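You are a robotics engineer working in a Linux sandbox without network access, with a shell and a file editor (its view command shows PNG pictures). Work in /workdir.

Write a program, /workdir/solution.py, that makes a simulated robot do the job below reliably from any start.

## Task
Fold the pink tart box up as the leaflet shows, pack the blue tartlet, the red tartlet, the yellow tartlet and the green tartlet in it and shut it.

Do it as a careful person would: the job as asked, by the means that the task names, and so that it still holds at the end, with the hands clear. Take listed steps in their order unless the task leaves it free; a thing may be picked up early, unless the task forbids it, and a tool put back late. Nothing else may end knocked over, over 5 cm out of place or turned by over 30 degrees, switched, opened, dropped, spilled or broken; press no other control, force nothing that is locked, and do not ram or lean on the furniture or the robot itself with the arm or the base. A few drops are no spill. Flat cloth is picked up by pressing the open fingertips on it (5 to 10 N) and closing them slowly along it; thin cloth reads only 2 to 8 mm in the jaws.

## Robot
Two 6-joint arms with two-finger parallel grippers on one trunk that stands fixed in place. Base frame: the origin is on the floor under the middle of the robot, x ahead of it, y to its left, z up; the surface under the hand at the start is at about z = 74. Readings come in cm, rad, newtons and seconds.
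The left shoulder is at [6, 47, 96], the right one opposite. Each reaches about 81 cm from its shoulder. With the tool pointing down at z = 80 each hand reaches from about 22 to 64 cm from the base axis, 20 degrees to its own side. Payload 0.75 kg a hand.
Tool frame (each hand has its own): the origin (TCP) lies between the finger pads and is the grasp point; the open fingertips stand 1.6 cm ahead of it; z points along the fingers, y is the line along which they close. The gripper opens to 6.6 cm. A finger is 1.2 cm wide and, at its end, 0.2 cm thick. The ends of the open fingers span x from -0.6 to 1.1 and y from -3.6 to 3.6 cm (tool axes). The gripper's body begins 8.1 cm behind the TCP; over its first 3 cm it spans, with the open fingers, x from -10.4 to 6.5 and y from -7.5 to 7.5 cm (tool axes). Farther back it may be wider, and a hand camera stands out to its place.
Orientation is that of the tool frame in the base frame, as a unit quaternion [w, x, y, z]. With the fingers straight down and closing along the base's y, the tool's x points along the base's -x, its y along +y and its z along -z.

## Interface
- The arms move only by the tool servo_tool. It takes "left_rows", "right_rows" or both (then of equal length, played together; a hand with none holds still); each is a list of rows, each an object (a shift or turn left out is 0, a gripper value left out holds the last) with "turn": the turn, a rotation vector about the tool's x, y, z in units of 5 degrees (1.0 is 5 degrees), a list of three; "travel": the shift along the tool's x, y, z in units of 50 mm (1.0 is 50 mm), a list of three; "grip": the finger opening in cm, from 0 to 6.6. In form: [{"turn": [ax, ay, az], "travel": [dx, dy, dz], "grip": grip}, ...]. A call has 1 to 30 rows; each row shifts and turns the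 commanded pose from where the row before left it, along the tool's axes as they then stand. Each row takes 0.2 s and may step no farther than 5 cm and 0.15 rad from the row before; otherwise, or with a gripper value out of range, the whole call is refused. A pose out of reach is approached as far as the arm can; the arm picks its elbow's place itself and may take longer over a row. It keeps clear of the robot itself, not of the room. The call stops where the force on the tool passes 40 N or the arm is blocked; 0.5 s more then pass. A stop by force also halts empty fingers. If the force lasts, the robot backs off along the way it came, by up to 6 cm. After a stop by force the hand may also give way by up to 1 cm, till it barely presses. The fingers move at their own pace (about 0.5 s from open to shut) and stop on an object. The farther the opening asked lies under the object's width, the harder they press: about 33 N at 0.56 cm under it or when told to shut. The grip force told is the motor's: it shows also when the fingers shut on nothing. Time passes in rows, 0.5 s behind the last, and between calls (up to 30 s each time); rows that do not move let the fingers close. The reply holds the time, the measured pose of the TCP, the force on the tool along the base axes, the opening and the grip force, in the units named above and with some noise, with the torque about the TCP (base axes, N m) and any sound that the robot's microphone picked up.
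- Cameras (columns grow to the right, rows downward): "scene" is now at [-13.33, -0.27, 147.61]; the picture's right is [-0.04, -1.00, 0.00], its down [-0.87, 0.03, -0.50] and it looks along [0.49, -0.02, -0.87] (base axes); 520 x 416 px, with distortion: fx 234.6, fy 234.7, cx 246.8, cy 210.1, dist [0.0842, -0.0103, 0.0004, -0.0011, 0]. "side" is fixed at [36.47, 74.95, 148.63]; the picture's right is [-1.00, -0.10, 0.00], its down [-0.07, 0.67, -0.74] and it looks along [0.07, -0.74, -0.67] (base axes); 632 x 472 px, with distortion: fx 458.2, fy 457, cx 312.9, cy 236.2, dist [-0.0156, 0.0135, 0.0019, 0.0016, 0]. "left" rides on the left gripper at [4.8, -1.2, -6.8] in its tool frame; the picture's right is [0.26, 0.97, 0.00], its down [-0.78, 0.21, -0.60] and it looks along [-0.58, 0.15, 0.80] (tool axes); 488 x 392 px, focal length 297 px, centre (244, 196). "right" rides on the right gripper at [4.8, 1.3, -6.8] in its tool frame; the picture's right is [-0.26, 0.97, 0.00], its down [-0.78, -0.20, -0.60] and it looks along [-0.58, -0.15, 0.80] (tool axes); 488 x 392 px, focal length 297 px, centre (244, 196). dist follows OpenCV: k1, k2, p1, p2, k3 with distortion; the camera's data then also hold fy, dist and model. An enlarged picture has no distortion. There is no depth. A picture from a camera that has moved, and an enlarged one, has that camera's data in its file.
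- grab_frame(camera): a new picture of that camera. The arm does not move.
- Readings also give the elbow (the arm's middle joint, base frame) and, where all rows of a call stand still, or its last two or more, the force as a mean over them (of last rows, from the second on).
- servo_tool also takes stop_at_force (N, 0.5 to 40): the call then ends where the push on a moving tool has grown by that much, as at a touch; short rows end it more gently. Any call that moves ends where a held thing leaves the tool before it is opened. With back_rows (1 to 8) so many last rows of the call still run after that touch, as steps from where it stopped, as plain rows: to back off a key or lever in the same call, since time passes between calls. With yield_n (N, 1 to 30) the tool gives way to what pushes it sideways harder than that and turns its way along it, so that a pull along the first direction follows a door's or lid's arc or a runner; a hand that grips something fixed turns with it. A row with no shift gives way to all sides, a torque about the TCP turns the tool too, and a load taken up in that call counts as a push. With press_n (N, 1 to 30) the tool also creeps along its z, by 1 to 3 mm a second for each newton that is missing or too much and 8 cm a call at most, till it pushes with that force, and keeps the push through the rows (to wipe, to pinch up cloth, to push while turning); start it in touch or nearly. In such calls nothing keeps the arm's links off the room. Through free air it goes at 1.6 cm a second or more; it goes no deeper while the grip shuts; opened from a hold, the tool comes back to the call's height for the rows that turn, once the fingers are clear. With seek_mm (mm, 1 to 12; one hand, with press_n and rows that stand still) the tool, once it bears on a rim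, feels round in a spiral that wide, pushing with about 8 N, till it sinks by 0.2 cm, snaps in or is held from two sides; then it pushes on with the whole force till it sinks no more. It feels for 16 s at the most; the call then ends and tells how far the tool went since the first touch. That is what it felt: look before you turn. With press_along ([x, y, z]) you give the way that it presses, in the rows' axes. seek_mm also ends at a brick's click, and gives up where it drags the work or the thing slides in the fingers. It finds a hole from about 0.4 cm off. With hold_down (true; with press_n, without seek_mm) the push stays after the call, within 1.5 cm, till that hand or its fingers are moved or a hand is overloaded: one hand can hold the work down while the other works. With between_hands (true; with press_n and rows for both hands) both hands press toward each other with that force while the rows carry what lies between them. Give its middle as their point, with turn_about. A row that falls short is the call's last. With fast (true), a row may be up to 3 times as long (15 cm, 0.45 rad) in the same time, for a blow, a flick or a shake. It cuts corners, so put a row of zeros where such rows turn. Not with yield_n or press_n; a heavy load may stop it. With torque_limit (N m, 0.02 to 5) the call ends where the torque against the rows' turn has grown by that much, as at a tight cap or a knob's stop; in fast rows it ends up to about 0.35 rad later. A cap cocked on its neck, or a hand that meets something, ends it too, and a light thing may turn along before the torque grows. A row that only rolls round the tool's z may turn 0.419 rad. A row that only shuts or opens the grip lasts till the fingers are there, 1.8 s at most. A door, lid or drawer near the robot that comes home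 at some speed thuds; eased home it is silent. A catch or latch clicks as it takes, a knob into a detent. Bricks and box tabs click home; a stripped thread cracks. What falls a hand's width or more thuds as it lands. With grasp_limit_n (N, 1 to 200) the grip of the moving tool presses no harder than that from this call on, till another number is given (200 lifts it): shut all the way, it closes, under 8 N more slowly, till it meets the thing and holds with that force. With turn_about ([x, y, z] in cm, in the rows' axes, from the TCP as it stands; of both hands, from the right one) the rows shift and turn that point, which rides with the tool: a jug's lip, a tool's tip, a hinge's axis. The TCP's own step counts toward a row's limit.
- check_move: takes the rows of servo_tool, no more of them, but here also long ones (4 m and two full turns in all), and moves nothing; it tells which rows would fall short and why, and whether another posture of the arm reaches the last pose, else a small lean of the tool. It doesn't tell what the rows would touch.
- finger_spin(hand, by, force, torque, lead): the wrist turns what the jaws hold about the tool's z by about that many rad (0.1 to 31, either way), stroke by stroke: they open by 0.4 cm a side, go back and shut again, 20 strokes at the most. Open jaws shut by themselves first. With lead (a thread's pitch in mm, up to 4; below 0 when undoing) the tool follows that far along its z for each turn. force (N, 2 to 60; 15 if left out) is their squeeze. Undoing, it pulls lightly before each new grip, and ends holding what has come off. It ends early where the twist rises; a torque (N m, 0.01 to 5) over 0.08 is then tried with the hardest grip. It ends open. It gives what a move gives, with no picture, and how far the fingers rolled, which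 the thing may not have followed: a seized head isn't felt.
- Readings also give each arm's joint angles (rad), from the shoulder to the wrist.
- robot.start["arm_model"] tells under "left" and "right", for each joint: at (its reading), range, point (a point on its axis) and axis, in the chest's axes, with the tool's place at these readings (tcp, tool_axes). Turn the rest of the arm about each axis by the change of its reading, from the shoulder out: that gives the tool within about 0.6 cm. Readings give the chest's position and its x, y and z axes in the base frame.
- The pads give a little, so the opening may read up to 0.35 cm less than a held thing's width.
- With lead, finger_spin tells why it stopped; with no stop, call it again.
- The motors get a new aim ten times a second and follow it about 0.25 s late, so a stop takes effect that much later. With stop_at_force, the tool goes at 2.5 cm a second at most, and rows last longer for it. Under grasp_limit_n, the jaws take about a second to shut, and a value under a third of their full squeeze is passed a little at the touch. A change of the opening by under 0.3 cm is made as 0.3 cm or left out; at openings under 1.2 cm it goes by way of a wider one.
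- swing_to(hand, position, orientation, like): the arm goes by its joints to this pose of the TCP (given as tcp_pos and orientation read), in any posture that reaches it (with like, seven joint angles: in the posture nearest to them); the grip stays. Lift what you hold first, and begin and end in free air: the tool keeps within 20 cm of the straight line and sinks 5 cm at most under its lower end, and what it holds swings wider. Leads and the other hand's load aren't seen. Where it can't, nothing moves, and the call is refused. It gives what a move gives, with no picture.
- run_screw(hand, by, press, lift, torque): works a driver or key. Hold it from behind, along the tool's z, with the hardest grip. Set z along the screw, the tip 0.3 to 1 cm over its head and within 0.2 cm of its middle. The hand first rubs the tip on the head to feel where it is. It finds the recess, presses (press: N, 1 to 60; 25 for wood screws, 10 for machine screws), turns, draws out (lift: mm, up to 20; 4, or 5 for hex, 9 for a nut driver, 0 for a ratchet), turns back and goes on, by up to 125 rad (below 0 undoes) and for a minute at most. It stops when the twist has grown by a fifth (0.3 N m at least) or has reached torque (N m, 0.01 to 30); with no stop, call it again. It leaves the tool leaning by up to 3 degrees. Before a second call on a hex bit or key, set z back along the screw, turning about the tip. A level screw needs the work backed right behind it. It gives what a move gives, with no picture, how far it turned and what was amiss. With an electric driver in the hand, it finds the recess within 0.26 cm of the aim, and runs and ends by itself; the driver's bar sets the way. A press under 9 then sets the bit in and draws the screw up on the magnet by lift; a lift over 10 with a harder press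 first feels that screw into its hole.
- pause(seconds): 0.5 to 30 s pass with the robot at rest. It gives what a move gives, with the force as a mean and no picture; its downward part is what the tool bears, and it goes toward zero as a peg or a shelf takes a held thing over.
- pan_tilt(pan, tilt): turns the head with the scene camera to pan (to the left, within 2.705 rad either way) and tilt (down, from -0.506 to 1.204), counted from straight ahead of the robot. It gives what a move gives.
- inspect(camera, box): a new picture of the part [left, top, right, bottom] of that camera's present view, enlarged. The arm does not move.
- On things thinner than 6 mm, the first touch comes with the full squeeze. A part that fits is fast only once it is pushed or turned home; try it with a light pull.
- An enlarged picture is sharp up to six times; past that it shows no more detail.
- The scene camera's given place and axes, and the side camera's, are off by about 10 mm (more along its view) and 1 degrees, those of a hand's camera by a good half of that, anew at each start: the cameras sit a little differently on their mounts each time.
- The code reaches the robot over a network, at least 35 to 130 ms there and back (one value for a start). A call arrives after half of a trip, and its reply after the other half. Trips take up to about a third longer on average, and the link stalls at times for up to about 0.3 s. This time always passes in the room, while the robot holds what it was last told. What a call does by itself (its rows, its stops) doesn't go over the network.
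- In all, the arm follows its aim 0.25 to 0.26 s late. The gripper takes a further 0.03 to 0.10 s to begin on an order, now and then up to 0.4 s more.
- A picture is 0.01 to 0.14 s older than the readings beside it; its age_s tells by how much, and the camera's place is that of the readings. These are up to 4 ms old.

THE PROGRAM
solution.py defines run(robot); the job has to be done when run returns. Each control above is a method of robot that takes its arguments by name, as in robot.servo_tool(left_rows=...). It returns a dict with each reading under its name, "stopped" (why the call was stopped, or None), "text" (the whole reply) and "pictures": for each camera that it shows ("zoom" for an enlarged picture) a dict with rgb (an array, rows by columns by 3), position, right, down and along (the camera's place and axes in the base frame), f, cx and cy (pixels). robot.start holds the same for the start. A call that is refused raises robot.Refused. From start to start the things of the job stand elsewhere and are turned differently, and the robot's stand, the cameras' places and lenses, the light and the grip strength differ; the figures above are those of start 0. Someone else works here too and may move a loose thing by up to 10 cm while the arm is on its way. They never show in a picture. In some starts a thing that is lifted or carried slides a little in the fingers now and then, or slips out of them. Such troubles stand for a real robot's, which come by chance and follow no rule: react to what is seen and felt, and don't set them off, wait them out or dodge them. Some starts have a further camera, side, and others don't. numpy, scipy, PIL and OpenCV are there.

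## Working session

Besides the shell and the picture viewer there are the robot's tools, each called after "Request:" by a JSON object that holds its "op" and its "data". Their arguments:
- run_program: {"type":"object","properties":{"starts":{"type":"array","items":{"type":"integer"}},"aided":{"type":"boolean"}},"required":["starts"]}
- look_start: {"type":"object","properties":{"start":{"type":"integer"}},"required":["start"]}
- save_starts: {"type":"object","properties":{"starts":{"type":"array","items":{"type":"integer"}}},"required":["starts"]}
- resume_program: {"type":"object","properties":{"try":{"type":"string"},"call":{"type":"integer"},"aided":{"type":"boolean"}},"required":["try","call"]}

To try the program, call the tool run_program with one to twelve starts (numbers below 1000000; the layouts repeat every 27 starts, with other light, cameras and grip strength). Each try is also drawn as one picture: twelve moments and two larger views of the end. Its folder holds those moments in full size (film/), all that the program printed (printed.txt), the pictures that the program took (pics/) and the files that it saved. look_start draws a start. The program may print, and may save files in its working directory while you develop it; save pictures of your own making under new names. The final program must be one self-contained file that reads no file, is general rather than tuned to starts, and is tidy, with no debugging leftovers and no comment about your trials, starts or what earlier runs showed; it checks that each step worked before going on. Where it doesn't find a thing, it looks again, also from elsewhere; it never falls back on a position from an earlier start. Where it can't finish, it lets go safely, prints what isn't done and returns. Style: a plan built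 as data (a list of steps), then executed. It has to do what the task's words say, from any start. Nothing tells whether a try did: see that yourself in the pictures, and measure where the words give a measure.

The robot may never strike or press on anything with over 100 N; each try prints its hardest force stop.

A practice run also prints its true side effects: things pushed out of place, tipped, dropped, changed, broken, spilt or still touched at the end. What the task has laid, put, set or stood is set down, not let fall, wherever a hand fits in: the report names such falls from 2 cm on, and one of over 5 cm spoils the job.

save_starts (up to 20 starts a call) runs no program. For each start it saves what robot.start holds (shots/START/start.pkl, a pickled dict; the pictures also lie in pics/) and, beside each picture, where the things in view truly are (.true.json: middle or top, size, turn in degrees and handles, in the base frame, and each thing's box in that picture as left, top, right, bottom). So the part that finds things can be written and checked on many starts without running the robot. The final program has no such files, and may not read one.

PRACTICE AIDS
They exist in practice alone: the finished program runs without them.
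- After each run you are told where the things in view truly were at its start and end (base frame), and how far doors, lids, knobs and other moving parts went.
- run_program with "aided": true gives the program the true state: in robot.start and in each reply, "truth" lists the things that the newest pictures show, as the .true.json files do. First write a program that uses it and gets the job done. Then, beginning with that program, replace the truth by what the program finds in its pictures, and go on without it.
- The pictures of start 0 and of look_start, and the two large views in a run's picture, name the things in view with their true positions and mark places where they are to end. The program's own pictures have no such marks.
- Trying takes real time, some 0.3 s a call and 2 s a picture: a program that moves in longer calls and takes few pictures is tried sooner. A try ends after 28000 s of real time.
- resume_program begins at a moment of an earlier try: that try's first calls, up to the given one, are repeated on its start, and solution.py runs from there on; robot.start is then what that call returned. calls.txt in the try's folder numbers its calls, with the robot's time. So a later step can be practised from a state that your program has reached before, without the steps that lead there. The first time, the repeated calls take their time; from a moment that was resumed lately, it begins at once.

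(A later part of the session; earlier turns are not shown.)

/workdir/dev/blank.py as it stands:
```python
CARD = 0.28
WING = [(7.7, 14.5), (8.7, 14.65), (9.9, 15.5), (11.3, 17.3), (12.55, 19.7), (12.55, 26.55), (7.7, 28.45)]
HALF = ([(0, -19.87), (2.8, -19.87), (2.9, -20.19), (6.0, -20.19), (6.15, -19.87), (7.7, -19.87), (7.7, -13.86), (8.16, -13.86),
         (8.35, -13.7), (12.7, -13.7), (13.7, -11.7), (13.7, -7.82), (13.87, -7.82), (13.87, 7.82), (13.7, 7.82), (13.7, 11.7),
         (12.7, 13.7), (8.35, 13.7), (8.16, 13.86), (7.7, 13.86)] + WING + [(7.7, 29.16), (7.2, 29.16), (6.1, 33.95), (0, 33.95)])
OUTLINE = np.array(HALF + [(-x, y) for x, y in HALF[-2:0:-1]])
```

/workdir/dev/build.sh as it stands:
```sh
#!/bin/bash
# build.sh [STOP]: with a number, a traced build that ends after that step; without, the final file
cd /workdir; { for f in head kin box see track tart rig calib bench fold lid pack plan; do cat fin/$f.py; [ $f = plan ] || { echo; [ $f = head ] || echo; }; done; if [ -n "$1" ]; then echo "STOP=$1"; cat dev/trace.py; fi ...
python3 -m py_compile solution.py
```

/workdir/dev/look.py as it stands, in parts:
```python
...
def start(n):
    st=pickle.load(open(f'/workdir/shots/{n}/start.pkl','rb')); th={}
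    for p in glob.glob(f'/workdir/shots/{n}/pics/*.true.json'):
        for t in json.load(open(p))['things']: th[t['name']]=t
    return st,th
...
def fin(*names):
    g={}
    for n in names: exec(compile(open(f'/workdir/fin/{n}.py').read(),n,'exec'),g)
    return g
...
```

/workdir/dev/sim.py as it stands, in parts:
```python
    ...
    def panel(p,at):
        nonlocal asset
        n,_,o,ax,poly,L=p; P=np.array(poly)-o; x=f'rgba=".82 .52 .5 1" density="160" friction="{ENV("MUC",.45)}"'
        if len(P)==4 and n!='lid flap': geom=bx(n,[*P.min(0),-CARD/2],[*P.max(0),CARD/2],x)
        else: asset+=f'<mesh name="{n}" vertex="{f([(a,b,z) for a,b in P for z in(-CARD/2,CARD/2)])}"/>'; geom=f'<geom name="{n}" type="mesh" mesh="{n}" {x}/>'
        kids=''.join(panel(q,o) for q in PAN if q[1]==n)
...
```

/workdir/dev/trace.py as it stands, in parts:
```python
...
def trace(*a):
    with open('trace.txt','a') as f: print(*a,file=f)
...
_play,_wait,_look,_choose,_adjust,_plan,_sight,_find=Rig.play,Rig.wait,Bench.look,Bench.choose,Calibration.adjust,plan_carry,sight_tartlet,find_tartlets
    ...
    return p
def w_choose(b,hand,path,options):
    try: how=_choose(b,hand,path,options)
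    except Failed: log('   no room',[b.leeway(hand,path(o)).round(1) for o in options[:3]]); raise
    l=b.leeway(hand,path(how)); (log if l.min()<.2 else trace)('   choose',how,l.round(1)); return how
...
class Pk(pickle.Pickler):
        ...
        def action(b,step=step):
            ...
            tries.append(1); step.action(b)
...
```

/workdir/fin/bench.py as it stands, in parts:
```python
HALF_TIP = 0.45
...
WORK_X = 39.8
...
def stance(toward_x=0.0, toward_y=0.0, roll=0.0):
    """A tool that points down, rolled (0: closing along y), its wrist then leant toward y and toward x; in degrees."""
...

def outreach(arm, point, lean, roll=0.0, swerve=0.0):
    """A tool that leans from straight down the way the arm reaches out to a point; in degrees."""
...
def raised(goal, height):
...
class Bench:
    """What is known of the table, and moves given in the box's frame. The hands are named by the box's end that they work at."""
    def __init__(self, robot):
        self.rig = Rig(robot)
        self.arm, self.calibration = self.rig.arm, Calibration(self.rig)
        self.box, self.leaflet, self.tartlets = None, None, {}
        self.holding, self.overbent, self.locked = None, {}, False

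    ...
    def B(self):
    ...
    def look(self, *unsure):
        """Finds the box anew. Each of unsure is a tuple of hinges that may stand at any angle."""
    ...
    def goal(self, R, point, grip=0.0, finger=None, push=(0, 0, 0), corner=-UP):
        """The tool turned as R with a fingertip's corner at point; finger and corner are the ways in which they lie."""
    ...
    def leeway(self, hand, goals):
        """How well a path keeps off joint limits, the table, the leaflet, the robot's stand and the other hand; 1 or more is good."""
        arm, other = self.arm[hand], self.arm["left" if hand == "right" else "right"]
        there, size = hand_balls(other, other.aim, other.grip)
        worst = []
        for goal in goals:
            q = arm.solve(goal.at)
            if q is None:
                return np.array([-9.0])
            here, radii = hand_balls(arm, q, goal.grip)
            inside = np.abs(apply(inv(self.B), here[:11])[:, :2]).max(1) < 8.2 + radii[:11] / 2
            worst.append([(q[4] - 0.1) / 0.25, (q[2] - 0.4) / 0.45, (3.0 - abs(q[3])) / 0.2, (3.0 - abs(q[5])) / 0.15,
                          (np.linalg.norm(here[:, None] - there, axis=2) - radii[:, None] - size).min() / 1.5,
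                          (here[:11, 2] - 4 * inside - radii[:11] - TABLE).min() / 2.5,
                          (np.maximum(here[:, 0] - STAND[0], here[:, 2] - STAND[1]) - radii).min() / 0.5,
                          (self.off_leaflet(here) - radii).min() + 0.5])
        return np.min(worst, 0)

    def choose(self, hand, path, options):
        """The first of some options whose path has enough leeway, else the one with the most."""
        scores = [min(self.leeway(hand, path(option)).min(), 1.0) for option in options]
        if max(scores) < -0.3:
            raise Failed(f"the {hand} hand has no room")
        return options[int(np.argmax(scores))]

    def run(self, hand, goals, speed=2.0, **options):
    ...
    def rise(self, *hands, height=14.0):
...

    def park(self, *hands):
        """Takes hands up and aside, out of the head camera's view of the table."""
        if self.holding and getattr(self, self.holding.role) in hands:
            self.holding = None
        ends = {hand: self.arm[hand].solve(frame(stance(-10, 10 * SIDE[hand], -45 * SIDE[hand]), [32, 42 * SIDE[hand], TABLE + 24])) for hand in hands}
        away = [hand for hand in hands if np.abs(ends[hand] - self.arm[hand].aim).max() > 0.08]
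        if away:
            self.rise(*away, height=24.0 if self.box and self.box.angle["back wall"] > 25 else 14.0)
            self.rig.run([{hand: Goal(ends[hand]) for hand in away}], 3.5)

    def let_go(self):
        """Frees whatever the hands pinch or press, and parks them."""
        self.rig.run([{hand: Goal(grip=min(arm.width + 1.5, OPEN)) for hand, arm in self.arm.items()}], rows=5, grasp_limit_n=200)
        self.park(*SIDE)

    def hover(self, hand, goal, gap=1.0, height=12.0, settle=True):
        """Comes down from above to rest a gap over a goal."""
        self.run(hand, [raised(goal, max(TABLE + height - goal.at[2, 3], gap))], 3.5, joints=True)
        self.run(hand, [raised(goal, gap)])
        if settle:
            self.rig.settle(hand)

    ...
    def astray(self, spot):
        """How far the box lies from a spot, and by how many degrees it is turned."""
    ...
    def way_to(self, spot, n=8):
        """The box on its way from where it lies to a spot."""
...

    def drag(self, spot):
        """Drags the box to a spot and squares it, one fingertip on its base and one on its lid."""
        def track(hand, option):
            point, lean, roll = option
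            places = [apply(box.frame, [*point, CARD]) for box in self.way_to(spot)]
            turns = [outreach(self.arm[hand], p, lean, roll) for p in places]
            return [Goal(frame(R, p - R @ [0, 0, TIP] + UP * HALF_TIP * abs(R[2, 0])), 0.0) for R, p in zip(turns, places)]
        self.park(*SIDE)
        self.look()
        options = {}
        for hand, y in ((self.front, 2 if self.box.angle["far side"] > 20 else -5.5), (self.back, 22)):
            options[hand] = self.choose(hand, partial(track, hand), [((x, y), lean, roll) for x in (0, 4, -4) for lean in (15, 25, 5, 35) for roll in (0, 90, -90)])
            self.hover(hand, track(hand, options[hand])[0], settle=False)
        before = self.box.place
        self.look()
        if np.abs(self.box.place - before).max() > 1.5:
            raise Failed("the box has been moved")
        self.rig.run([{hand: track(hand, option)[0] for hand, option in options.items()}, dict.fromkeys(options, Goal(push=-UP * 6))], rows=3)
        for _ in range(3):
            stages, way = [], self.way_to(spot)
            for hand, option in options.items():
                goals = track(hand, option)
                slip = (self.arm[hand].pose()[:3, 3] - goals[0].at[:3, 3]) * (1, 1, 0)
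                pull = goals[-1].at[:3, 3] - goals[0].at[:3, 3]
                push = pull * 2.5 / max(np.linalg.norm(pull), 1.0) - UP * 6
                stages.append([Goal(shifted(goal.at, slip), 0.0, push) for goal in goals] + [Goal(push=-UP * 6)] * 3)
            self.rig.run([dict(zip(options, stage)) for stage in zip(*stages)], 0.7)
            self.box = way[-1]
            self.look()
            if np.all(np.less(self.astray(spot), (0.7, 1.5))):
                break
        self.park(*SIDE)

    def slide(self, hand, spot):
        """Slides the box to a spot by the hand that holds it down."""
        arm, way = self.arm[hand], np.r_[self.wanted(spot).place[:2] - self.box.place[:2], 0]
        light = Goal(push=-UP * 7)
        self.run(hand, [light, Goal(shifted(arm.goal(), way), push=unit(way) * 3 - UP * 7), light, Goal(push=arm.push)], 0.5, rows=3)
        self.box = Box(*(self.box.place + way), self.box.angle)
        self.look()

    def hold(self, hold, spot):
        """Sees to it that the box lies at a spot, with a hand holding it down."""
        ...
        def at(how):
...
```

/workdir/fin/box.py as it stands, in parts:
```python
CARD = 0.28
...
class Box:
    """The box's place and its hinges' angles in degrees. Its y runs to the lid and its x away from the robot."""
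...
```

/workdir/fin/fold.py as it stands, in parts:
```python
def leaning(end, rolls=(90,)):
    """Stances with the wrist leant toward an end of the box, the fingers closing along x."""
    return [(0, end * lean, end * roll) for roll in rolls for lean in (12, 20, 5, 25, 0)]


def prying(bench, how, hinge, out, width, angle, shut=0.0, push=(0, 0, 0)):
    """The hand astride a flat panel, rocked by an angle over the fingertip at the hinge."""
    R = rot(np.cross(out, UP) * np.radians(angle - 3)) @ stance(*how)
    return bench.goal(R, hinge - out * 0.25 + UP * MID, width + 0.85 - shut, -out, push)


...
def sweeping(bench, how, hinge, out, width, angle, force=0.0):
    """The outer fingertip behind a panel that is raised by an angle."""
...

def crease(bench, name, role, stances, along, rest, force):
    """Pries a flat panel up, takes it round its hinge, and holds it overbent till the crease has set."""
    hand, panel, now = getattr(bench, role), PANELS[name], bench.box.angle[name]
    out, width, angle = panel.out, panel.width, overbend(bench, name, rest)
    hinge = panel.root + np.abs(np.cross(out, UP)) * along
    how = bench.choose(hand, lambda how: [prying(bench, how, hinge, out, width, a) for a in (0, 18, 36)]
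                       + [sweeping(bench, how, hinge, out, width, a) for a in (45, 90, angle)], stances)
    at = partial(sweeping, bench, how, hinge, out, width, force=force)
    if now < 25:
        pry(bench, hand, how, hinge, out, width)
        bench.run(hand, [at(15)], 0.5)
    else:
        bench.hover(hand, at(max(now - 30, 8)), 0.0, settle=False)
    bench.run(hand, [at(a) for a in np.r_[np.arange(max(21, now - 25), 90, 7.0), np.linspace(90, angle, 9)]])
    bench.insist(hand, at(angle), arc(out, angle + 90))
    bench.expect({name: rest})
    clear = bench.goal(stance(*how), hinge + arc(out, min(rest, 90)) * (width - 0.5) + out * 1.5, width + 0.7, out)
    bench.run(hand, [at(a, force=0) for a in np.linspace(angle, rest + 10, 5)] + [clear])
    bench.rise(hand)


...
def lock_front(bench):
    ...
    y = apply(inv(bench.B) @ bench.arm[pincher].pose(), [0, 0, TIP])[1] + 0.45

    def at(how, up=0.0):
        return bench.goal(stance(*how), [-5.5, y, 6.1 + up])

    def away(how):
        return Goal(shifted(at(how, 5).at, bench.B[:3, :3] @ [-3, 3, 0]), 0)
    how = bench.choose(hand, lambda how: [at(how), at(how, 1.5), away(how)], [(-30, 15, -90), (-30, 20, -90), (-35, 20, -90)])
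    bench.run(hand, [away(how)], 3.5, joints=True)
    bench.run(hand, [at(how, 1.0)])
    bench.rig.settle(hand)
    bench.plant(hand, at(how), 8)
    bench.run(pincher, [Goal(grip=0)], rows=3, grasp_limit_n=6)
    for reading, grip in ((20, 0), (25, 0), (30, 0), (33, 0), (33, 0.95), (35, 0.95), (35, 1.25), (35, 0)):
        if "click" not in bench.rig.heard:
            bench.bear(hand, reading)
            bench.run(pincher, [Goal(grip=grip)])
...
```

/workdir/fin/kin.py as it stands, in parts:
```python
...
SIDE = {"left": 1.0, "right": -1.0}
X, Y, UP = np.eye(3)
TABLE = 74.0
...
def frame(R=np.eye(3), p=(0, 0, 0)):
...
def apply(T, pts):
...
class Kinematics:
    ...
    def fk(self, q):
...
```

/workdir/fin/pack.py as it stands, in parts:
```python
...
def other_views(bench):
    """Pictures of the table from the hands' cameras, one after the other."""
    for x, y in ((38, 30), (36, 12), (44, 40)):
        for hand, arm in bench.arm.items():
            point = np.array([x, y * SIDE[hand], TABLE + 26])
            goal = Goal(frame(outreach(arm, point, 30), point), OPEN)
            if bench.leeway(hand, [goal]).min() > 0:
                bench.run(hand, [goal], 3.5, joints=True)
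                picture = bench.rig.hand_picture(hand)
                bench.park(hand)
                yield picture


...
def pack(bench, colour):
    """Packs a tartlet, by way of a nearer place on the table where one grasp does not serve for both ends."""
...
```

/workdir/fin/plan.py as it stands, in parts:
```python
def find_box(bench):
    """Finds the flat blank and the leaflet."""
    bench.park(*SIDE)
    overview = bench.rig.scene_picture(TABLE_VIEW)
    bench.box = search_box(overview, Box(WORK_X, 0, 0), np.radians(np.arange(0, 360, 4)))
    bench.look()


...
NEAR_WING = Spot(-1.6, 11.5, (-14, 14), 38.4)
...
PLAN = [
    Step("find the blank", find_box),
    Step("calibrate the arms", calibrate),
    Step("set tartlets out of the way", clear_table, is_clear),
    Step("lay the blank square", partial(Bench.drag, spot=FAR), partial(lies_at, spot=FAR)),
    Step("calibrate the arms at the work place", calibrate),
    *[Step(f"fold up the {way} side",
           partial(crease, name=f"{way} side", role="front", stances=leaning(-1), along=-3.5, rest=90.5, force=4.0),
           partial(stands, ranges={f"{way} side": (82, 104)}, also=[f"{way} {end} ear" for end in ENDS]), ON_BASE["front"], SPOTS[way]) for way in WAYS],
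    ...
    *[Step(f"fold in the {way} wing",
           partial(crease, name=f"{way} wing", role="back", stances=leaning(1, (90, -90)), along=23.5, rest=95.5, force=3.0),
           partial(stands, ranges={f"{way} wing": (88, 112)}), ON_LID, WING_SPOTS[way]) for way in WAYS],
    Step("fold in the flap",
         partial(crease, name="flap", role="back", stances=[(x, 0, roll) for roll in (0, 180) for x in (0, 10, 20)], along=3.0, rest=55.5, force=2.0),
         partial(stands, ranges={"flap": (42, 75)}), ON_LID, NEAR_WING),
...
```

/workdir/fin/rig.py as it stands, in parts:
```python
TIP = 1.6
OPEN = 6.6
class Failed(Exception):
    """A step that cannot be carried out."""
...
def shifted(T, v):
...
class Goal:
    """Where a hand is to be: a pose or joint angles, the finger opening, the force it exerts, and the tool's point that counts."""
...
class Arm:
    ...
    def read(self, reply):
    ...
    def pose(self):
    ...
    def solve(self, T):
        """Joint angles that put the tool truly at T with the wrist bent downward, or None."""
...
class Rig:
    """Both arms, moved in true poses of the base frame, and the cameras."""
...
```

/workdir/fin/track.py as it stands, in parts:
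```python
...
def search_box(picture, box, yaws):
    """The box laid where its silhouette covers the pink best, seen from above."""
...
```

```bash
cd /workdir; python3 - <<'E'
s=open('fin/bench.py').read()
a=s.index("    def drag("); b=s.index("    def slide(")
s=s[:a]+'''    def drag(self, spot):
        """Drags the box to a spot and squares it, one fingertip on its base and one on its lid."""
        def places(point):
            return np.array([apply(box.frame, [*point, CARD]) for box in self.way_to(spot)])

        def stretch(hand, point):
            return np.abs(np.linalg.norm((places(point) - self.arm[hand].kin.shoulder)[:, :2], axis=1) - 44).max()

        def track(hand, option):
            point, lean, roll = option
            turns = [outreach(self.arm[hand], p, lean, roll) for p in places(point)]
            return [Goal(frame(R, p - R @ [0, 0, TIP] + UP * HALF_TIP * abs(R[2, 0])), 0.0) for R, p in zip(turns, places(point))]
        self.park(*SIDE)
        self.look()
        flat, options = self.box.angle["far side"] < 20, {}
        points = {self.front: product((0, 6, -6), [-5.5]) if flat else [(0, 1)], self.back: product((0, 6, -6) if flat else [0], (22, 17))}
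        for hand in points:
            ways = product(sorted(points[hand], key=partial(stretch, hand)), (10, 20, 0, 30, -10), (0, 90, -90))
            options[hand] = self.choose(hand, partial(track, hand), list(ways))
            self.hover(hand, track(hand, options[hand])[0])
        before = self.box.place
        self.look()
        if np.abs(self.box.place - before).max() > 1.5:
            raise Failed("the box has been moved")
        self.rig.run([{hand: track(hand, option)[0] for hand, option in options.items()}], rows=3)
        for force in (3.5, 4.5, 5.5, 6.5):
            stages, way = [], self.way_to(spot)
            for hand, option in options.items():
                goals, rest = track(hand, option), [Goal(push=-UP * force)] * 3
                slip = (self.arm[hand].pose()[:3, 3] - goals[0].at[:3, 3]) * (1, 1, 0)
                pull = goals[-1].at[:3, 3] - goals[0].at[:3, 3]
                push = force * (0.5 * pull / max(np.linalg.norm(pull), 1.0) - UP)
                stages.append(rest + [Goal(shifted(goal.at, slip), 0.0, push) for goal in goals] + rest)
            self.rig.run([dict(zip(options, stage)) for stage in zip(*stages)], 0.6)
            self.box = way[-1]
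            self.look()
            if np.all(np.less(self.astray(spot), (0.7, 1.5))):
                break
        self.park(*SIDE)

'''+s[b:]
open('fin/bench.py','w').write(s)
E
dev/build.sh 99; export K=0.011 LOAD=.03 TO=4; for p in "26 11" "6 20" "2 7" "16 17"; do for n in $p; do python3 dev/sim.py $n > /tmp/o$n.txt 2>&1 & done; wait; for n in $p; do grep -v skip /tmp/o$n.txt | cut -c1-200; done; done
```

```text
0 #1 t4 start  39.4,11.4,36 
   plan yellow [ 52.4 -21.8] 0.88 right 0 0 0 [ 49. -33.] 1s
   plan green [ 43.4 -23.7] 0.90 right 0 0 0 [ 39. -33.] 1s
2 #5 t49 ets out of the way  39.4,11.4,36 
   #47 servo_tool ['STOP force']
   FAILED a move was stopped: force @ drag:935<action:1717<carry_out:160
   again 
3 #38 t109 y the blank square x2 40.3,-3.9,1 
== sim 26 time 109 calls 71 pics 0 real 22
0 #1 t4 start  47.2,17.1,161 
2 #5 t5 ets out of the way  47.2,17.1,161 
3 #8 t44 y the blank square  39.9,4.4,179 
== sim 11 time 44 calls 30 pics 0 real 10
0 #1 t4 start  41.7,8.2,31 
   plan yellow [ 49.5 -25.4] 0.92 right 0 0 0 [ 49. -33.] 1s
   plan green [ 57.3 -12.8] 0.66 right 20 0 40 [ 39. -33.] 0s
2 #5 t52 ets out of the way  41.7,8.2,31 
   again 
3 #38 t123 y the blank square x2 40.2,-4.0,2 
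== sim 6 time 123 calls 80 pics 0 real 24
0 #1 t4 start  27.7,0.2,-12 
   plan blue [43.9 37.4] 0.95 left 0 0 0 [47. 41.] 1s
   plan green [ 51.7 -22.7] 0.91 right 0 0 0 [ 49. -31.] 1s
2 #5 t50 ets out of the way  27.7,0.2,-12 
3 #39 t84 y the blank square  32.1,-3.6,-3 
== sim 20 time 85 calls 58 pics 0 real 19
0 #1 t4 start  45.0,8.9,-35 
   plan yellow [ 32.4 -28.7] 0.95 right 0 0 0 [ 35. -33.] 1s
   plan green [ 47.2 -22. ] 0.89 right 0 0 0 [ 47. -33.] 1s
2 #5 t47 ets out of the way  45.0,8.9,-35 
3 #37 t90 y the blank square  39.7,-3.9,-2 
== sim 2 time 91 calls 60 pics 0 real 17
0 #1 t4 start  32.3,-4.8,168 
   plan blue [28.4 22.9] 0.88 left 0 0 0 [35. 33.] 1s
   plan red [56.6 16.4] 0.80 left 10 0 0 [49. 33.] 0s
2 #5 t50 ets out of the way  32.3,-4.8,168 
3 #37 t81 y the blank square  39.6,3.3,180 
== sim 7 time 82 calls 53 pics 0 real 17
0 #1 t4 start  35.0,-8.8,-34 
   plan blue [31.5 23.4] 0.82 left 0 0 0 [35. 41.] 1s
2 #5 t28 ets out of the way  35.0,-8.8,-34 
   again 
   again 
3 #22 t131 y the blank square x3 39.3,-4.0,-3 
== sim 16 time 132 calls 83 pics 0 real 30
0 #1 t4 start  45.2,-18.6,12 
   plan blue [37.2 25.2] 0.84 left 0 0 0 [37. 41.] 1s
2 #5 t27 ets out of the way  45.2,-18.6,12 
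   #32 servo_tool ['STOP force']
   FAILED a move was stopped: force @ drag:935<action:1717<carry_out:160
   again 
   #46 servo_tool ['STOP force']
   FAILED a move was stopped: force @ drag:935<action:1717<carry_out:160
   again 
   #58 servo_tool ['STOP force']
   FAILED a move was stopped: force @ drag:935<action:1717<carry_out:160
   again 
   #70 servo_tool ['STOP force']
   FAILED a move was stopped: force @ drag:935<action:1717<carry_out:160
3 #23 t109 y the blank square x4 44.3,-15.0,10 a move was stopped: force
== sim 17 time 111 calls 74 pics 0 real 16
```

```bash
cd /workdir; export K=0.011 LOAD=.1 NOEW=1; unset TO; (BOX="(39.8,-4,0)" python3 dev/sim.py 25 > /tmp/o25.txt 2>&1 & BOX="(39.8,4,3.1416)" python3 dev/sim.py 11 > /tmp/o11.txt 2>&1; wait); cut -c1-200 /tmp/o25.txt /tmp/o11.txt
```

```text
0 #1 t4 start  39.8,-4.0,0 
1 #4 t4 skip  39.8,-4.0,0 
   plan blue [40.7 36.2] 0.95 left 0 0 0 [41. 41.] 1s
   plan red [49.4 30.6] 0.91 left 0 0 0 [51. 39.] 1s
2 #5 t48 ets out of the way  39.8,-4.0,0 
3 #37 t69 y the blank square  39.8,-4.0,0 
4 #52 t70 skip  39.8,-4.0,0 
   #71 servo_tool ['STOP force']
   FAILED a move was stopped: force @ crease:1044<action:1717<carry_out:
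   #88 servo_tool ['STOP force']
   FAILED a move was stopped: force @ drag:935<hold:961<carry_out:1600<<
   again fs=45
   FAILED the right hand has no room @ choose:829<w_choose:1675<crease:10
   no room [array([-9.]), array([-9.]), array([-9.])]
   again fs=45
   FAILED the right hand has no room @ choose:829<w_choose:1675<crease:10
   no room [array([-9.]), array([-9.]), array([-9.])]
5 #53 t208 ld up the far side x3 fs=45(45) 39.3,-4.2,-4 the right hand has no room
== sim 25 time 210 calls 135 pics 0 real 34
0 #1 t4 start  39.8,4.0,-180 
1 #4 t5 skip  39.8,4.0,-180 
2 #5 t5 ets out of the way  39.8,4.0,-180 
3 #8 t28 y the blank square  39.8,4.0,-180 
4 #25 t29 skip  39.8,4.0,-180 
5 #26 t78 ld up the far side  fs=93(93) 39.8,4.0,-180 
   #56 servo_tool ['STOP force']
   FAILED a move was stopped: force @ hover:858<pry:997<crease:1040<acti
   again fs=93
6 #54 t135 d up the near side x2 ns=90(90) 39.8,4.0,-180 
7 #87 t166  the far front ear  ffe=92(92) 39.8,4.0,-180 
8 #102 t198 the near front ear  nfe=89(89) 39.8,4.0,-180 
9 #117 t251 n the far back ear  fbe=91(91) 39.8,3.9,180 
10 #141 t282  the near back ear  nbe=88(88) 39.8,3.9,180 
11 #156 t340  up the front wall  fw=37(37) 39.8,3.9,180 
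   #193 servo_tool ['heard: a click']
12 #183 t391  and lock its tabs  fw=90(90) wt=90(90) iw=90(90) bw=0(0) 39.8,3.8,180 
13 #208 t450 ld in the far wing  fw=94(94) 39.9,2.1,-179 
14 #240 t486 d in the near wing  nw=96(96) 39.9,2.1,-179 
15 #262 t526 fold in the flap  flap=58(58) 39.9,2.1,-179 
   plan blue [29.3 31.7] 1.18 left 10 60 -70 [36.72 -1.82] 1s
16 #285 t564 k the blue tartlet  39.8,2.5,-180 
   plan red [44.9 44.8] 1.13 left 20 40 10 [42.92 -1.78] 1s
17 #306 t596 ck the red tartlet  39.7,2.5,-180 
   plan yellow [ 58.2 -16.6] 1.14 right 20 0 0 [42.79  4.52] 0s
18 #325 t626 the yellow tartlet  39.7,2.5,-180 
   plan green [ 51.4 -36.4] 0.71 right 20 20 70 [36.59  4.49] 0s
19 #344 t655  the green tartlet  39.8,2.5,-180 
   FAILED the lid slipped from the fingers @ shut_lid:1278<action:1717<carry_ou
   again fs=93 ffe=90 fbe=91 ns=91 nfe=89 nbe=88 fw=90 wt=90 iw=90 bw=15 lid=4 flap=58 fw=94 nw=96
20 #362 t820 l and shut the lid x2 bw=88(88) lid=88(88) flap=89(89) fw=94(94) nw=96(96) 39.8,2.7,-180 
== sim 11 time 820 calls 421 pics 0 real 134
```

```bash
cd /workdir; grep -A22 "^4 #" /tmp/sim25_0/trace.txt | cut -c1-230; grep -A5 "^5 #" /tmp/sim11_0/trace.txt | cut -c1-230;  grep -B3 -A3 "slipped" /tmp/sim11_0/trace.txt | cut -c1-230
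```

```text
4 #52 t70 skip  39.8,-4.0,0 
   choose (0, 36, -90) [ 1.8  2.5 10.3  9.6 24.7  1.4 24.3 13.8]
#56 hover:858<hold:966<carry_out:1600<  L -0.1,5.0,10.8 e-0.1,-0.1,0.1 g0.00 P0 F0 |  | 
#57 hover:859<hold:966<carry_out:1600<  L -0.1,5.0,1.6 e-0.1,-0.1,0.1 g0.00 P0 F0 |  | 
#58 settle:639<hover:861<hold:966<carr  L 0.0,5.1,1.6 e0.0,-0.0,0.0 g-0.00 P0 F0 |  | 
#60 plant:864<hold:970<carry_out:1600<  L -0.0,5.2,0.6 e-0.0,0.0,0.1 g-0.01 P14 F16 |  | Lfp-box:9 Lfm-box:7
   choose (0, -12, -90) [ 1.2  0.8 11.5  0.6  1.9  0.3 24.   7. ]
#62 hover:858<pry:997<crease:1040<acti  R 11.1,-3.0,10.4 e-0.1,0.0,-0.0 g6.56 P0 F0 |  | Lfp-box:9 Lfm-box:6
#63 hover:859<pry:997<crease:1040<acti  R 11.1,-3.0,1.2 e-0.1,0.0,-0.0 g6.56 P0 F0 |  | Lfp-box:9 Lfm-box:5
#64 plant:864<pry:998<crease:1040<acti  R 11.1,-3.0,0.3 e-0.1,0.0,0.1 g6.54 P11 F12 |  | Lfp-box:9 Lfm-box:5 Rfp-table:12
#65 pry:999<crease:1040<action:1717<ca  R 11.2,-3.0,0.5 e0.2,0.0,0.0 g5.38 P11 F11 | fs=4 | Rfp-table:9 Lfp-box:13 Lfm-box:9 Rfm-rs:12 Rfp-rs:13
#66 pry:1001<crease:1040<action:1717<c  R 10.6,-3.1,2.0 e0.1,0.1,-0.0 g5.33 P11 F10 | fs=35 | Lfp-box:10 Lfm-box:5 Rfp-rs:9 Rfm-rs:12
#67 pry:1002<crease:1040<action:1717<c  |  | Lfp-box:10 Lfm-box:5 Rfp-rs:9 Rfm-rs:9
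#68 pry:1004<crease:1040<action:1717<c  R 10.9,-3.2,2.3 e0.3,-0.1,0.1 g6.52 P3 F4 | fs=12 box=39.8,-4.0,-0 | Lfp-box:10 Lfm-box:5 Rfp-rs:9 Rfm-rs:9 Rfm-box:6
#69 pry:1005<crease:1040<action:1717<c  R 11.3,-3.2,0.3 e0.1,-0.1,0.0 g6.56 P0 F0 |  | Lfp-box:11 Lfm-box:5 Rfm-box:4
#70 crease:1041<action:1717<carry_out:  R 10.4,-3.0,1.0 e0.7,0.0,0.5 g6.43 P1 F3 | fs=18 | Lfp-box:10 Lfm-box:5 Rfm-box:4 Rfp-rs:2
   #71 servo_tool ['STOP force']
   FAILED a move was stopped: force @ crease:1044<action:1717<carry_out:
#71 crease:1044<action:1717<carry_out:  R 3.4,-3.0,4.1 e0.0,0.0,0.0 g6.45 P0 F7 | fs=113 | Lfp-box:22 Lfm-box:14 Rfp-rs:7 !Lmount~Rcam:1.4
#72 let_go:853<carry_out:1607<<module>  L -0.2,5.1,0.6 e-0.2,-0.1,0.0 g1.50 P0 F0 R 3.0,-3.2,4.1 e-0.3,-0.1,-0.0 g6.61 P0 F0 | fs=52 box=35.0,-2.2,-12 | Lfp-box:8 Rfp-rs:5
#73 rise:839<park:848<let_go:854<carry  L -0.1,5.1,12.8 e-0.1,-0.1,0.1 g1.50 P0 F0 R 2.6,-2.9,12.2 e-0.7,0.1,-0.3 g6.60 P0 F0 | fs=45 box=34.9,-2.2,-12 | 
#74 park:849<let_go:854<carry_out:1607  L -7.6,45.7,22.5 e-0.0,-0.0,0.1 g1.50 P0 F0 R -7.9,-37.3,23.0 e-0.3,0.4,0.6 g6.60 P0 F0 |  | 
   choose ((0, 1), 10, 0) [ 2.8  2.  15.  20.  21.7  1.2 18.4 18.4]
5 #26 t78 ld up the far side  fs=93(93) 39.8,4.0,-180 
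   choose (0, 0, -90) [ 2.8  1.8 12.9  2.1  0.8  0.4  4.8 20.2]
   #56 servo_tool ['STOP force']
   FAILED a move was stopped: force @ hover:858<pry:997<crease:1040<acti
#56 hover:858<pry:997<crease:1040<acti  L -3.4,-2.4,11.4 e0.0,0.0,0.0 g6.51 P0 F0 |  | Rfp-box:24 Rfm-box:12 Lcam-Rmount:36 !Lcam~Rmount:-0.0
#57 let_go:853<carry_out:1607<<module>  L -3.4,-2.4,11.4 e0.0,-0.0,0.0 g6.60 P0 F0 R -0.0,5.1,0.6 e0.0,0.0,0.0 g1.50 P0 F0 |  |  !Lcam~Rmount:0.0
#375 lift_lid:1219<shut_lid:1275<action  R -7.5,20.0,8.1 e0.0,-0.1,0.1 g3.00 P0 F0 | bw=15 lid=4 nw=96 | Lfp-wt:6 Lfm-wt:7 Rfp-rlw:8 Rfm-rlw:8 box-yellow:1
#376 lift_lid:1220<shut_lid:1275<action  R -7.4,17.7,13.5 e0.1,-0.0,0.1 g3.00 P0 F0 |  | Lfp-wt:6 Lfm-wt:7
#377 rise:839<lift_lid:1221<shut_lid:12  R -7.4,17.7,19.5 e0.1,-0.0,0.1 g3.00 P0 F0 |  | Lfp-wt:6 Lfm-wt:7
   FAILED the lid slipped from the fingers @ shut_lid:1278<action:1717<carry_ou
#379 let_go:853<carry_out:1607<<module>  L 0.0,-6.0,6.1 e0.0,0.2,0.0 g6.50 P0 F0 R -7.4,17.8,19.5 e0.1,-0.0,0.1 g4.50 P0 F0 | wt=90 blu=36.8,-1.6,75.7 red=43.1,-1.8,75.7 | Lfp-wt:9 Lfm-wt:8 blue-box:1 box-red:1 box-yellow:1
#380 rise:839<park:848<let_go:854<carry  L -0.0,-6.1,13.0 e-0.1,0.1,-0.1 g6.50 P0 F0 |  | 
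#381 park:849<let_go:854<carry_out:1607  L -7.3,-39.1,22.3 e0.0,0.0,-0.2 g6.50 P0 F0 R -7.8,44.2,22.5 e-0.0,-0.1,0.1 g4.50 P0 F0 |  | 
```

```bash
cd /workdir; python3 - <<'E'
s=open('fin/bench.py').read()
s=s.replace('''    def park(self, *hands):''','''    def travel(self, hand, goal):
        """Goes by the joints to a goal in free air, by way of a point nearer its own side where the other hand is in the way."""
        arm = self.arm[hand]
        inner = min(arm.goal(), goal.at, key=lambda T: T[1, 3] * SIDE[hand])

        def room(goals):
            ends = [arm.aim] + [arm.solve(goal.at) for goal in goals]
            if any(q is None for q in ends):
                return -9
            way = np.concatenate([np.linspace(a, b, 14) for a, b in zip(ends, ends[1:])])
            return min(self.leeway(hand, [Goal(arm.kin.fk(q + arm.offset), OPEN) for q in way])[4:].min(), 2.0)
        vias = [[Goal(shifted(inner, (dx, dy * SIDE[hand], dz)), goal.grip)] for dx, dy, dz in ((0, -7, 0), (0, -12, 3), (-5, -10, 3), (5, -10, 3)) for dy in [-dy]]
        self.run(hand, max([[goal]] + [via + [goal] for via in vias], key=room), 3.5, joints=True)

    def park(self, *hands):''')
s=s.replace("((0, -7, 0), (0, -12, 3), (-5, -10, 3), (5, -10, 3)) for dy in [-dy]]","((0, 7, 0), (0, 12, 3), (-5, 10, 3), (5, 10, 3))]")
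a=s.index("        ends = {hand: self.arm[hand].solve(frame(stance(-10"); b=s.index("    def let_go(")
s=s[:a]+'''        ends = {hand: frame(stance(-10, 10 * SIDE[hand], -45 * SIDE[hand]), [32, 42 * SIDE[hand], TABLE + 24]) for hand in hands}
        away = [hand for hand in hands if np.abs(ends[hand] - self.arm[hand].goal()).max() > 2]
        self.rise(*away, height=24.0 if self.box.angle["back wall"] > 25 else 14.0)
        for hand in sorted(away, key=lambda hand: -self.arm[hand].goal()[1, 3] * SIDE[hand]):
            self.travel(hand, Goal(ends[hand]))

'''+s[b:]
s=s.replace("self.run(hand, [raised(goal, max(TABLE + height - goal.at[2, 3], gap))], 3.5, joints=True)","self.travel(hand, raised(goal, max(TABLE + height - goal.at[2, 3], gap)))")
s=s.replace("self.box, self.leaflet, self.tartlets = None, None, {}","self.box, self.leaflet, self.tartlets = Box(WORK_X, 0, 0), None, {}")
s=s.replace("return np.array([-9.0])","return np.full(8, -9.0)")
open('fin/bench.py','w').write(s)
s=open('fin/fold.py').read()
s=s.replace("bench.run(hand, [away(how)], 3.5, joints=True)","bench.travel(hand, away(how))")
open('fin/fold.py','w').write(s)
s=open('fin/pack.py').read()
s=s.replace("bench.run(hand, [goal], 3.5, joints=True)","bench.travel(hand, goal)")
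open('fin/pack.py','w').write(s)
s=open('fin/plan.py').read()
s=s.replace("search_box(overview, Box(WORK_X, 0, 0),","search_box(overview, bench.box,")
open('fin/plan.py','w').write(s)
E
cat > dev/dry.py <<'E'
"""kinematic dry run: the worst leeway of every step as the box's place varies"""
import sys; sys.path.insert(0,'/workdir/dev')
from look import *
g=fin('kin','box','see','track','tart','rig','calib','bench','fold','lid','pack','plan'); globals().update(g)
st,th=start(25)
class R: start=st
W=[]
def play(rig,paths,**o):
    for i in range(len(next(iter(paths.values())))):
        for h,p in paths.items():
            a=rig.arm[h]; a.aim,a.grip,a.push=p[i]; a.q=a.aim; a.width=max(a.grip,5.2)
        if i%2==0:
            for h in paths: a=rig.arm[h]; W.append(B[0].leeway(h,[Goal(a.goal(),a.grip)]))
    rig.heard='click'
Rig.play=play; Rig.wait=lambda *a:None; Bench.look=lambda *a:None; Bench.slide=lambda *a:None; Bench.bear=lambda *a:None; Bench.drag=lambda *a:None; B=[0]
def trial(dx,dy,yaw,steps):
    b=B[0]=Bench(R); b.park(*SIDE); out=[]
    for i in steps:
        s=PLAN[i]; b.box=Box(WORK_X+dx,(s.spot or NEAR_WING).y+dy,np.radians(yaw),b.box.angle); W.clear()
        try:
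            if s.hold: b.hold(s.hold,s.spot)
            s.action(b); w=np.min(W,0); w[5]+=.5; out.append('%4.1f%s'%(w.min(),'weorhtsl'[w.argmin()]))
        except Failed as e: out.append(' ---'+str(e)[-1]); b.holding=None; [setattr(a,'aim',Bench(R).arm[h].aim) for h,a in b.arm.items()]; b.park(*SIDE)
    print('%4.1f %4.1f %3d'%(dx,dy,yaw),*out,flush=True)
if __name__=='__main__':
    steps=eval(sys.argv[2]) if sys.argv[2:] else list(range(5,16))+[20]
    print(' '*13,*['%5d'%i for i in steps])
    for c in eval(sys.argv[1]): trial(*c,steps)
E
python3 dev/dry.py "[(0,0,a) for a in (-8,-4,-2,0,2,4,6,8)]" > /tmp/a.txt & python3 dev/dry.py "[(x,y,3) for x,y in ((-6,0),(-1.5,0),(-.8,0),(.8,0),(1.5,0),(0,-2),(0,2))]"; wait; cat /tmp/a.txt
```

```text
                  5     6     7     8     9    10    11    12    13    14    15    20
-6.0  0.0   3  ---]  ---m  1.1w  ---m  1.7w  ---m  0.8t  ---m  ---]  ---m  1.2s  ---m
-1.5  0.0   3  0.3e  0.7h  2.2w  1.2w  1.6w  1.4w  0.8t  1.2e  0.3w -0.1h  1.6h  1.0e
-0.8  0.0   3  0.7e  0.7h  2.1e  1.3w  1.6e  1.1w  0.8t  1.1e  0.3w -0.1h  1.6h  1.0e
 0.8  0.0   3  0.4w  0.7h  1.9e  1.4w  1.4e  1.3w  0.8t  1.0e  0.3w  0.8w  1.9h  1.2e
 1.5  0.0   3  0.4w  0.7h  1.8e  1.5w  1.3e  1.3w  0.8t  1.2h  0.3w  0.8w  1.9h  1.1e
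 0.0 -2.0   3  0.4e  0.7h  2.2e  1.3w  1.2e  1.3w  0.8t  1.0e  0.2w -0.1h  1.5h  1.0e
 0.0  2.0   3  0.5w  0.7h  1.9e  1.4w  1.7w  1.2w  0.8t  1.2h  ---]  0.8w  2.0h  0.8e
                  5     6     7     8     9    10    11    12    13    14    15    20
 0.0  0.0  -8  ---]  0.7h  1.7w  1.0w  0.9e  1.6e  0.8t  1.2h  ---m  ---m  ---m  1.2t
 0.0  0.0  -4  ---m  0.7h  1.9w  1.1w  1.1e  1.5w  0.8t  1.2h  0.5w  0.8h  1.6h  0.9e
 0.0  0.0  -2  0.1r  0.7h  2.0w  1.1w  1.2e  1.4w  0.8t  1.2h  0.5w  0.8h  1.7h  1.0e
 0.0  0.0   0  0.5r  0.7h  2.1w  1.2w  1.3e  1.3w  0.8t  1.2h  0.4w  0.8h  1.8h  1.1e
 0.0  0.0   2  0.5e  0.7h  2.1e  1.3w  1.4e  1.3w  0.8t  1.1e  0.3w  0.8w  1.9h  1.2e
 0.0  0.0   4  0.4e  0.7h  2.0e  1.4w  1.5e  1.2w  0.8t  1.0e  0.3w -0.1h  1.6h  1.0e
 0.0  0.0   6  0.3w  0.7h  1.9e  1.5w  1.5w  1.4w  0.8t  1.2h  0.2w -0.1h  1.7h  0.9r
 0.0  0.0   8  0.3w  0.7h  1.8e  1.6w  1.4w  1.3w  0.8t  1.2e  ---]  ---m  1.3e  0.5r
```

```bash
cd /workdir; python3 - <<'E'
s=open('fin/fold.py').read()
a=s.index("def leaning("); b=s.index("def prying(")
s=s[:a]+'''def leaning(end):
    """Stances with the wrist leant toward an end of the box, the fingers closing along x."""
    return [(0, end * lean, end * roll) for roll in (90, -90) for lean in (12, 20, 5, 25, 0, 30, -6)]


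'''+s[b:]
s=s.replace("def crease(bench, name, role, stances, along, rest, force):","def crease(bench, name, role, stances, places, rest, force):")
s=s.replace('''    hinge = panel.root + np.abs(np.cross(out, UP)) * along
    how = bench.choose(hand, lambda how: [prying(bench, how, hinge, out, width, a) for a in (0, 18, 36)]
                       + [sweeping(bench, how, hinge, out, width, a) for a in (45, 90, angle)], stances)
''','''
    def path(option):
        goals = [prying(bench, *option, out, width, a) for a in (0, 12, 24, 36)] + [sweeping(bench, *option, out, width, a) for a in (45, 90, 120, angle)]
        return goals + [raised(goals[0], 10), raised(goals[5], 8)]
    how, hinge = bench.choose(hand, path, [(how, panel.root + np.abs(np.cross(out, UP)) * along) for along in places for how in stances])
''')
open('fin/fold.py','w').write(s)
s=open('fin/plan.py').read()
s=s.replace("along=-3.5,","places=(-3.5, -5, -2),").replace("stances=leaning(1, (90, -90)), along=23.5,","stances=leaning(1), places=(23.5, 25, 22),").replace("along=3.0,","places=(3, 0),")
open('fin/plan.py','w').write(s)
s=open('dev/dry.py').read()
s=s.replace("def trial(","""_c=Bench.choose; H=[]
def ch(b,h,p,o):
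    r=_c(b,h,p,o); H.append(r); return r
Bench.choose=ch
def trial(""").replace("""[w.argmin()]))""","""[w.argmin()])+(' %-22s'%(str(H[-1][0])+str(H[-1][1][1]) if i in(5,6,13,14) else H[-1],) if sys.argv[3:] else ''))""")
open('dev/dry.py','w').write(s)
E
python3 dev/dry.py "[(0,0,a) for a in (-8,-6,-4,-2,0,2,4,6,8)]" "[5,6,13,14,15]" v > /tmp/a.txt & python3 dev/dry.py "[(x,y,1) for x,y in ((-7,0),(-6,0),(-5,0),(-3,0),(-1.5,0),(1.5,0),(0,-2),(0,2),(0,-4))]" "[5,6,13,14,15]" v; wait; cat /tmp/a.txt
```

```text
                  5     6    13    14    15
-7.0  0.0   1  ---]  ---m  1.0w (0, 30, 90)25.0         ---m  1.5e ((20, 0, 0), array([ 3.  , 29.16,  0.14]))
-6.0  0.0   1  ---]  ---m  1.0w (0, 30, 90)25.0         ---m  1.3e ((10, 0, 0), array([ 3.  , 29.16,  0.14]))
-5.0  0.0   1  ---]  ---m  0.9w (0, 30, 90)25.0         ---m  1.3e ((10, 0, 0), array([ 3.  , 29.16,  0.14]))
-3.0  0.0   1  ---]  ---m  0.9w (0, 30, 90)25.0        -0.4h (0, 30, 90)22.0         1.6h ((10, 0, 0), array([ 3.  , 29.16,  0.14]))
-1.5  0.0   1  0.3r (0, -12, -90)-2.0       0.7w (0, -30, -90)-5.0       0.9w (0, 30, 90)25.0         0.6h (0, 30, 90)23.5         1.5h ((10, 0, 0), array([ 3.  , 29.16,  0.14]))
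 1.5  0.0   1  0.4e (0, -12, -90)-5.0       0.9w (0, -30, 90)-5.0        0.9w (0, 30, 90)25.0         1.2w (0, 30, 90)23.5         1.8h ((10, 0, 0), array([ 3.  , 29.16,  0.14]))
 0.0 -2.0   1  0.4r (0, -5, -90)-3.5        0.8w (0, -30, 90)-5.0        0.8w (0, 30, 90)25.0         0.6h (0, 30, 90)23.5         1.4h ((10, 0, 0), array([ 3.  , 29.16,  0.14]))
 0.0  2.0   1  0.4e (0, -12, -90)-5.0       0.8w (0, -30, 90)-5.0        ---m  ---m  ---m
 0.0 -4.0   1  0.3r (0, -5, -90)-2.0        0.9w (0, -30, 90)-5.0        0.7w (0, 30, 90)25.0         0.6h (0, 30, 90)23.5         1.4h ((10, 0, 0), array([ 3.  , 29.16,  0.14]))
                  5     6    13    14    15
 0.0  0.0  -8  ---]  0.7h (0, 0, -90)-3.5         ---m  ---m  ---m
 0.0  0.0  -6  ---]  0.4w (0, -30, 90)-5.0        0.8e (0, 30, 90)23.5         0.8h (0, 25, 90)23.5         1.4h ((10, 0, 0), array([ 3.  , 29.16,  0.14]))
 0.0  0.0  -4  ---m  0.5w (0, -30, 90)-5.0        1.0e (0, 30, 90)23.5         0.8h (0, 25, 90)23.5         1.6h ((10, 0, 0), array([ 3.  , 29.16,  0.14]))
 0.0  0.0  -2  0.3r (0, -12, -90)-2.0       0.6w (0, -30, 90)-5.0        1.0w (0, 30, 90)25.0         0.8h (0, 25, 90)23.5         1.7h ((10, 0, 0), array([ 3.  , 29.16,  0.14]))
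 0.0  0.0   0  0.5r (0, -12, -90)-3.5       0.7w (0, -30, 90)-5.0        1.0w (0, 30, 90)25.0         1.2w (0, 30, 90)23.5         1.8h ((10, 0, 0), array([ 3.  , 29.16,  0.14]))
 0.0  0.0   2  0.5e (0, -12, -90)-3.5       0.8w (0, -30, 90)-5.0        0.9w (0, 30, 90)25.0         1.1w (0, 30, 90)23.5         1.9h ((10, 0, 0), array([ 3.  , 29.16,  0.14]))
 0.0  0.0   4  0.6e (0, -12, -90)-5.0       0.9w (0, -30, 90)-5.0        0.8w (0, 30, 90)25.0         0.6h (0, 30, 90)23.5         1.6h ((10, 0, 0), array([ 3.  , 29.16,  0.14]))
 0.0  0.0   6  0.5e (0, -12, -90)-5.0       1.1w (0, -30, -90)-5.0       ---]  0.6h (0, 30, 90)23.5         1.7h ((10, 0, 0), array([ 3.  , 29.16,  0.14]))
 0.0  0.0   8  0.4w (0, -30, 90)-5.0        1.2w (0, -30, -90)-5.0       ---] -1.2h (0, 5, 90)25.0          1.2h ((10, 0, 0), array([ 3.  , 29.16,  0.14]))
```

```bash
cd /workdir; python3 - <<'E'
s=open('fin/bench.py').read()
s=s.replace('''        worst = []
        for goal in goals:
            q = arm.solve(goal.at)
            if q is None:
                return np.full(8, -9.0)
''','''        worst, joints = [], [arm.solve(goal.at) for goal in goals]
        if any(q is None for q in joints) or np.ptp(joints, axis=0).max() > 4.5:
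            return np.full(8, -9.0)
        for goal, q in zip(goals, joints):
''')
s=s.replace("def choose(self, hand, path, options):","def choose(self, hand, path, options, enough=1.0):").replace("path(option)).min(), 1.0) for option in options]","path(option)).min(), enough) for option in options]")
open('fin/bench.py','w').write(s)
s=open('fin/fold.py').read()
s=s.replace("for along in places for how in stances])","for along in places for how in stances], 0.45)").replace("(12, 20, 5, 25, 0, 30, -6)","(12, 20, 5, 25, 0, 30, 35)")
open('fin/fold.py','w').write(s)
s=open('dev/dry.py').read()
s=s.replace("def ch(b,h,p,o):\n    r=_c(b,h,p,o)","def ch(b,h,p,*o):\n    r=_c(b,h,p,*o)").replace("else H[-1],)","else H[-1][0],)").replace("' %-22s'","' %-18s'")
open('dev/dry.py','w').write(s)
s=open('dev/trace.py').read()
s=s.replace("def w_choose(b,hand,path,options):\n    try: how=_choose(b,hand,path,options)","def w_choose(b,hand,path,options,*a):\n    try: how=_choose(b,hand,path,options,*a)")
open('dev/trace.py','w').write(s)
E
python3 dev/dry.py "[(0,0,a) for a in (-8,-6,-4,-2,0,2,4,6,8)]" "[5,6,13,14,15]" v > /tmp/a.txt & python3 dev/dry.py "[(x,y,1) for x,y in ((-7,0),(-6,0),(-7,-5),(-6,-4),(-3,0),(-1.5,0),(1.5,0),(0,-2),(0,2),(0,1))]" "[5,6,13,14,15]" v; wait; cat /tmp/a.txt
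```

```text
                  5     6    13    14    15
-7.0  0.0   1  0.6w (0, -35, -90)-5.0   ---m  0.9w (0, 30, 90)23.5     ---m  0.4h (10, 0, 0)        
-6.0  0.0   1  0.6w (0, -35, -90)-5.0   ---m  0.9w (0, 30, 90)23.5     ---m  1.3e (10, 0, 0)        
-7.0 -5.0   1  0.4w (0, -30, -90)-5.0   ---m  0.6w (0, 30, 90)23.5     ---m  0.4h (10, 0, 0)        
-6.0 -4.0   1  0.3w (0, -30, -90)-5.0   ---m  0.6w (0, 30, 90)23.5     ---m  1.8w (10, 0, 0)        
-3.0  0.0   1  0.5w (0, -35, -90)-5.0   ---m  0.4w (0, 25, 90)23.5    -0.2s (0, 35, 90)22.0     1.6h (10, 0, 0)        
-1.5  0.0   1  0.5w (0, -35, -90)-5.0   0.7w (0, -30, -90)-5.0   0.4w (0, 25, 90)23.5    -0.1h (0, 25, 90)23.5     1.5h (10, 0, 0)        
 1.5  0.0   1  0.5w (0, -35, -90)-5.0   0.9w (0, -30, -90)-5.0   0.8w (0, 30, 90)23.5     0.2h (0, 20, 90)23.5     1.8h (10, 0, 0)        
 0.0 -2.0   1  0.7w (0, -35, -90)-5.0   0.8w (0, -30, -90)-5.0   0.7w (0, 30, 90)23.5    -0.1h (0, 25, 90)23.5     1.4h (10, 0, 0)        
 0.0  2.0   1  0.4w (0, -35, -90)-5.0   0.8w (0, -30, -90)-5.0   ---m  ---m  ---m
 0.0  1.0   1  0.5w (0, -35, -90)-5.0   0.8w (0, -30, -90)-5.0   0.4w (0, 25, 90)23.5     0.2h (0, 20, 90)23.5     1.9h (10, 0, 0)        
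                  5     6    13    14    15
 0.0  0.0  -8  0.2w (0, -35, -90)-5.0   0.5w (0, -35, -90)-5.0   ---m  ---m  ---m
 0.0  0.0  -6  0.3w (0, -35, -90)-5.0   0.6w (0, -35, -90)-5.0   0.5w (0, 5, 90)23.5      0.2h (0, 20, 90)23.5     1.4h (10, 0, 0)        
 0.0  0.0  -4  0.3w (0, -35, -90)-5.0   0.5w (0, -30, -90)-5.0   0.5w (0, 25, 90)23.5     0.2h (0, 20, 90)23.5     1.6h (10, 0, 0)        
 0.0  0.0  -2  0.4w (0, -35, -90)-5.0   0.6w (0, -30, -90)-5.0   0.5w (0, 25, 90)23.5     0.2h (0, 20, 90)23.5     1.7h (10, 0, 0)        
 0.0  0.0   0  0.5w (0, -35, -90)-5.0   0.7w (0, -30, -90)-5.0   0.4w (0, 25, 90)23.5     0.2h (0, 20, 90)23.5     1.8h (10, 0, 0)        
 0.0  0.0   2  0.6w (0, -35, -90)-5.0   0.8w (0, -30, -90)-5.0   0.3w (0, 25, 90)23.5     0.2h (0, 20, 90)23.5     1.9h (10, 0, 0)        
 0.0  0.0   4  0.6w (0, -35, -90)-5.0   0.9w (0, -30, -90)-5.0   0.3w (0, 25, 90)23.5    -0.1h (0, 25, 90)23.5     1.6h (10, 0, 0)        
 0.0  0.0   6  0.7w (0, -35, -90)-5.0   1.1w (0, -30, -90)-5.0   0.7w (0, 30, 90)23.5    -0.1h (0, 25, 90)23.5     1.7h (10, 0, 0)        
 0.0  0.0   8  0.8w (0, -35, -90)-5.0   1.2w (0, -30, -90)-5.0   0.6w (0, 30, 90)23.5    -1.2h (0, 5, 90)25.0      1.2h (10, 0, 0)        
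```

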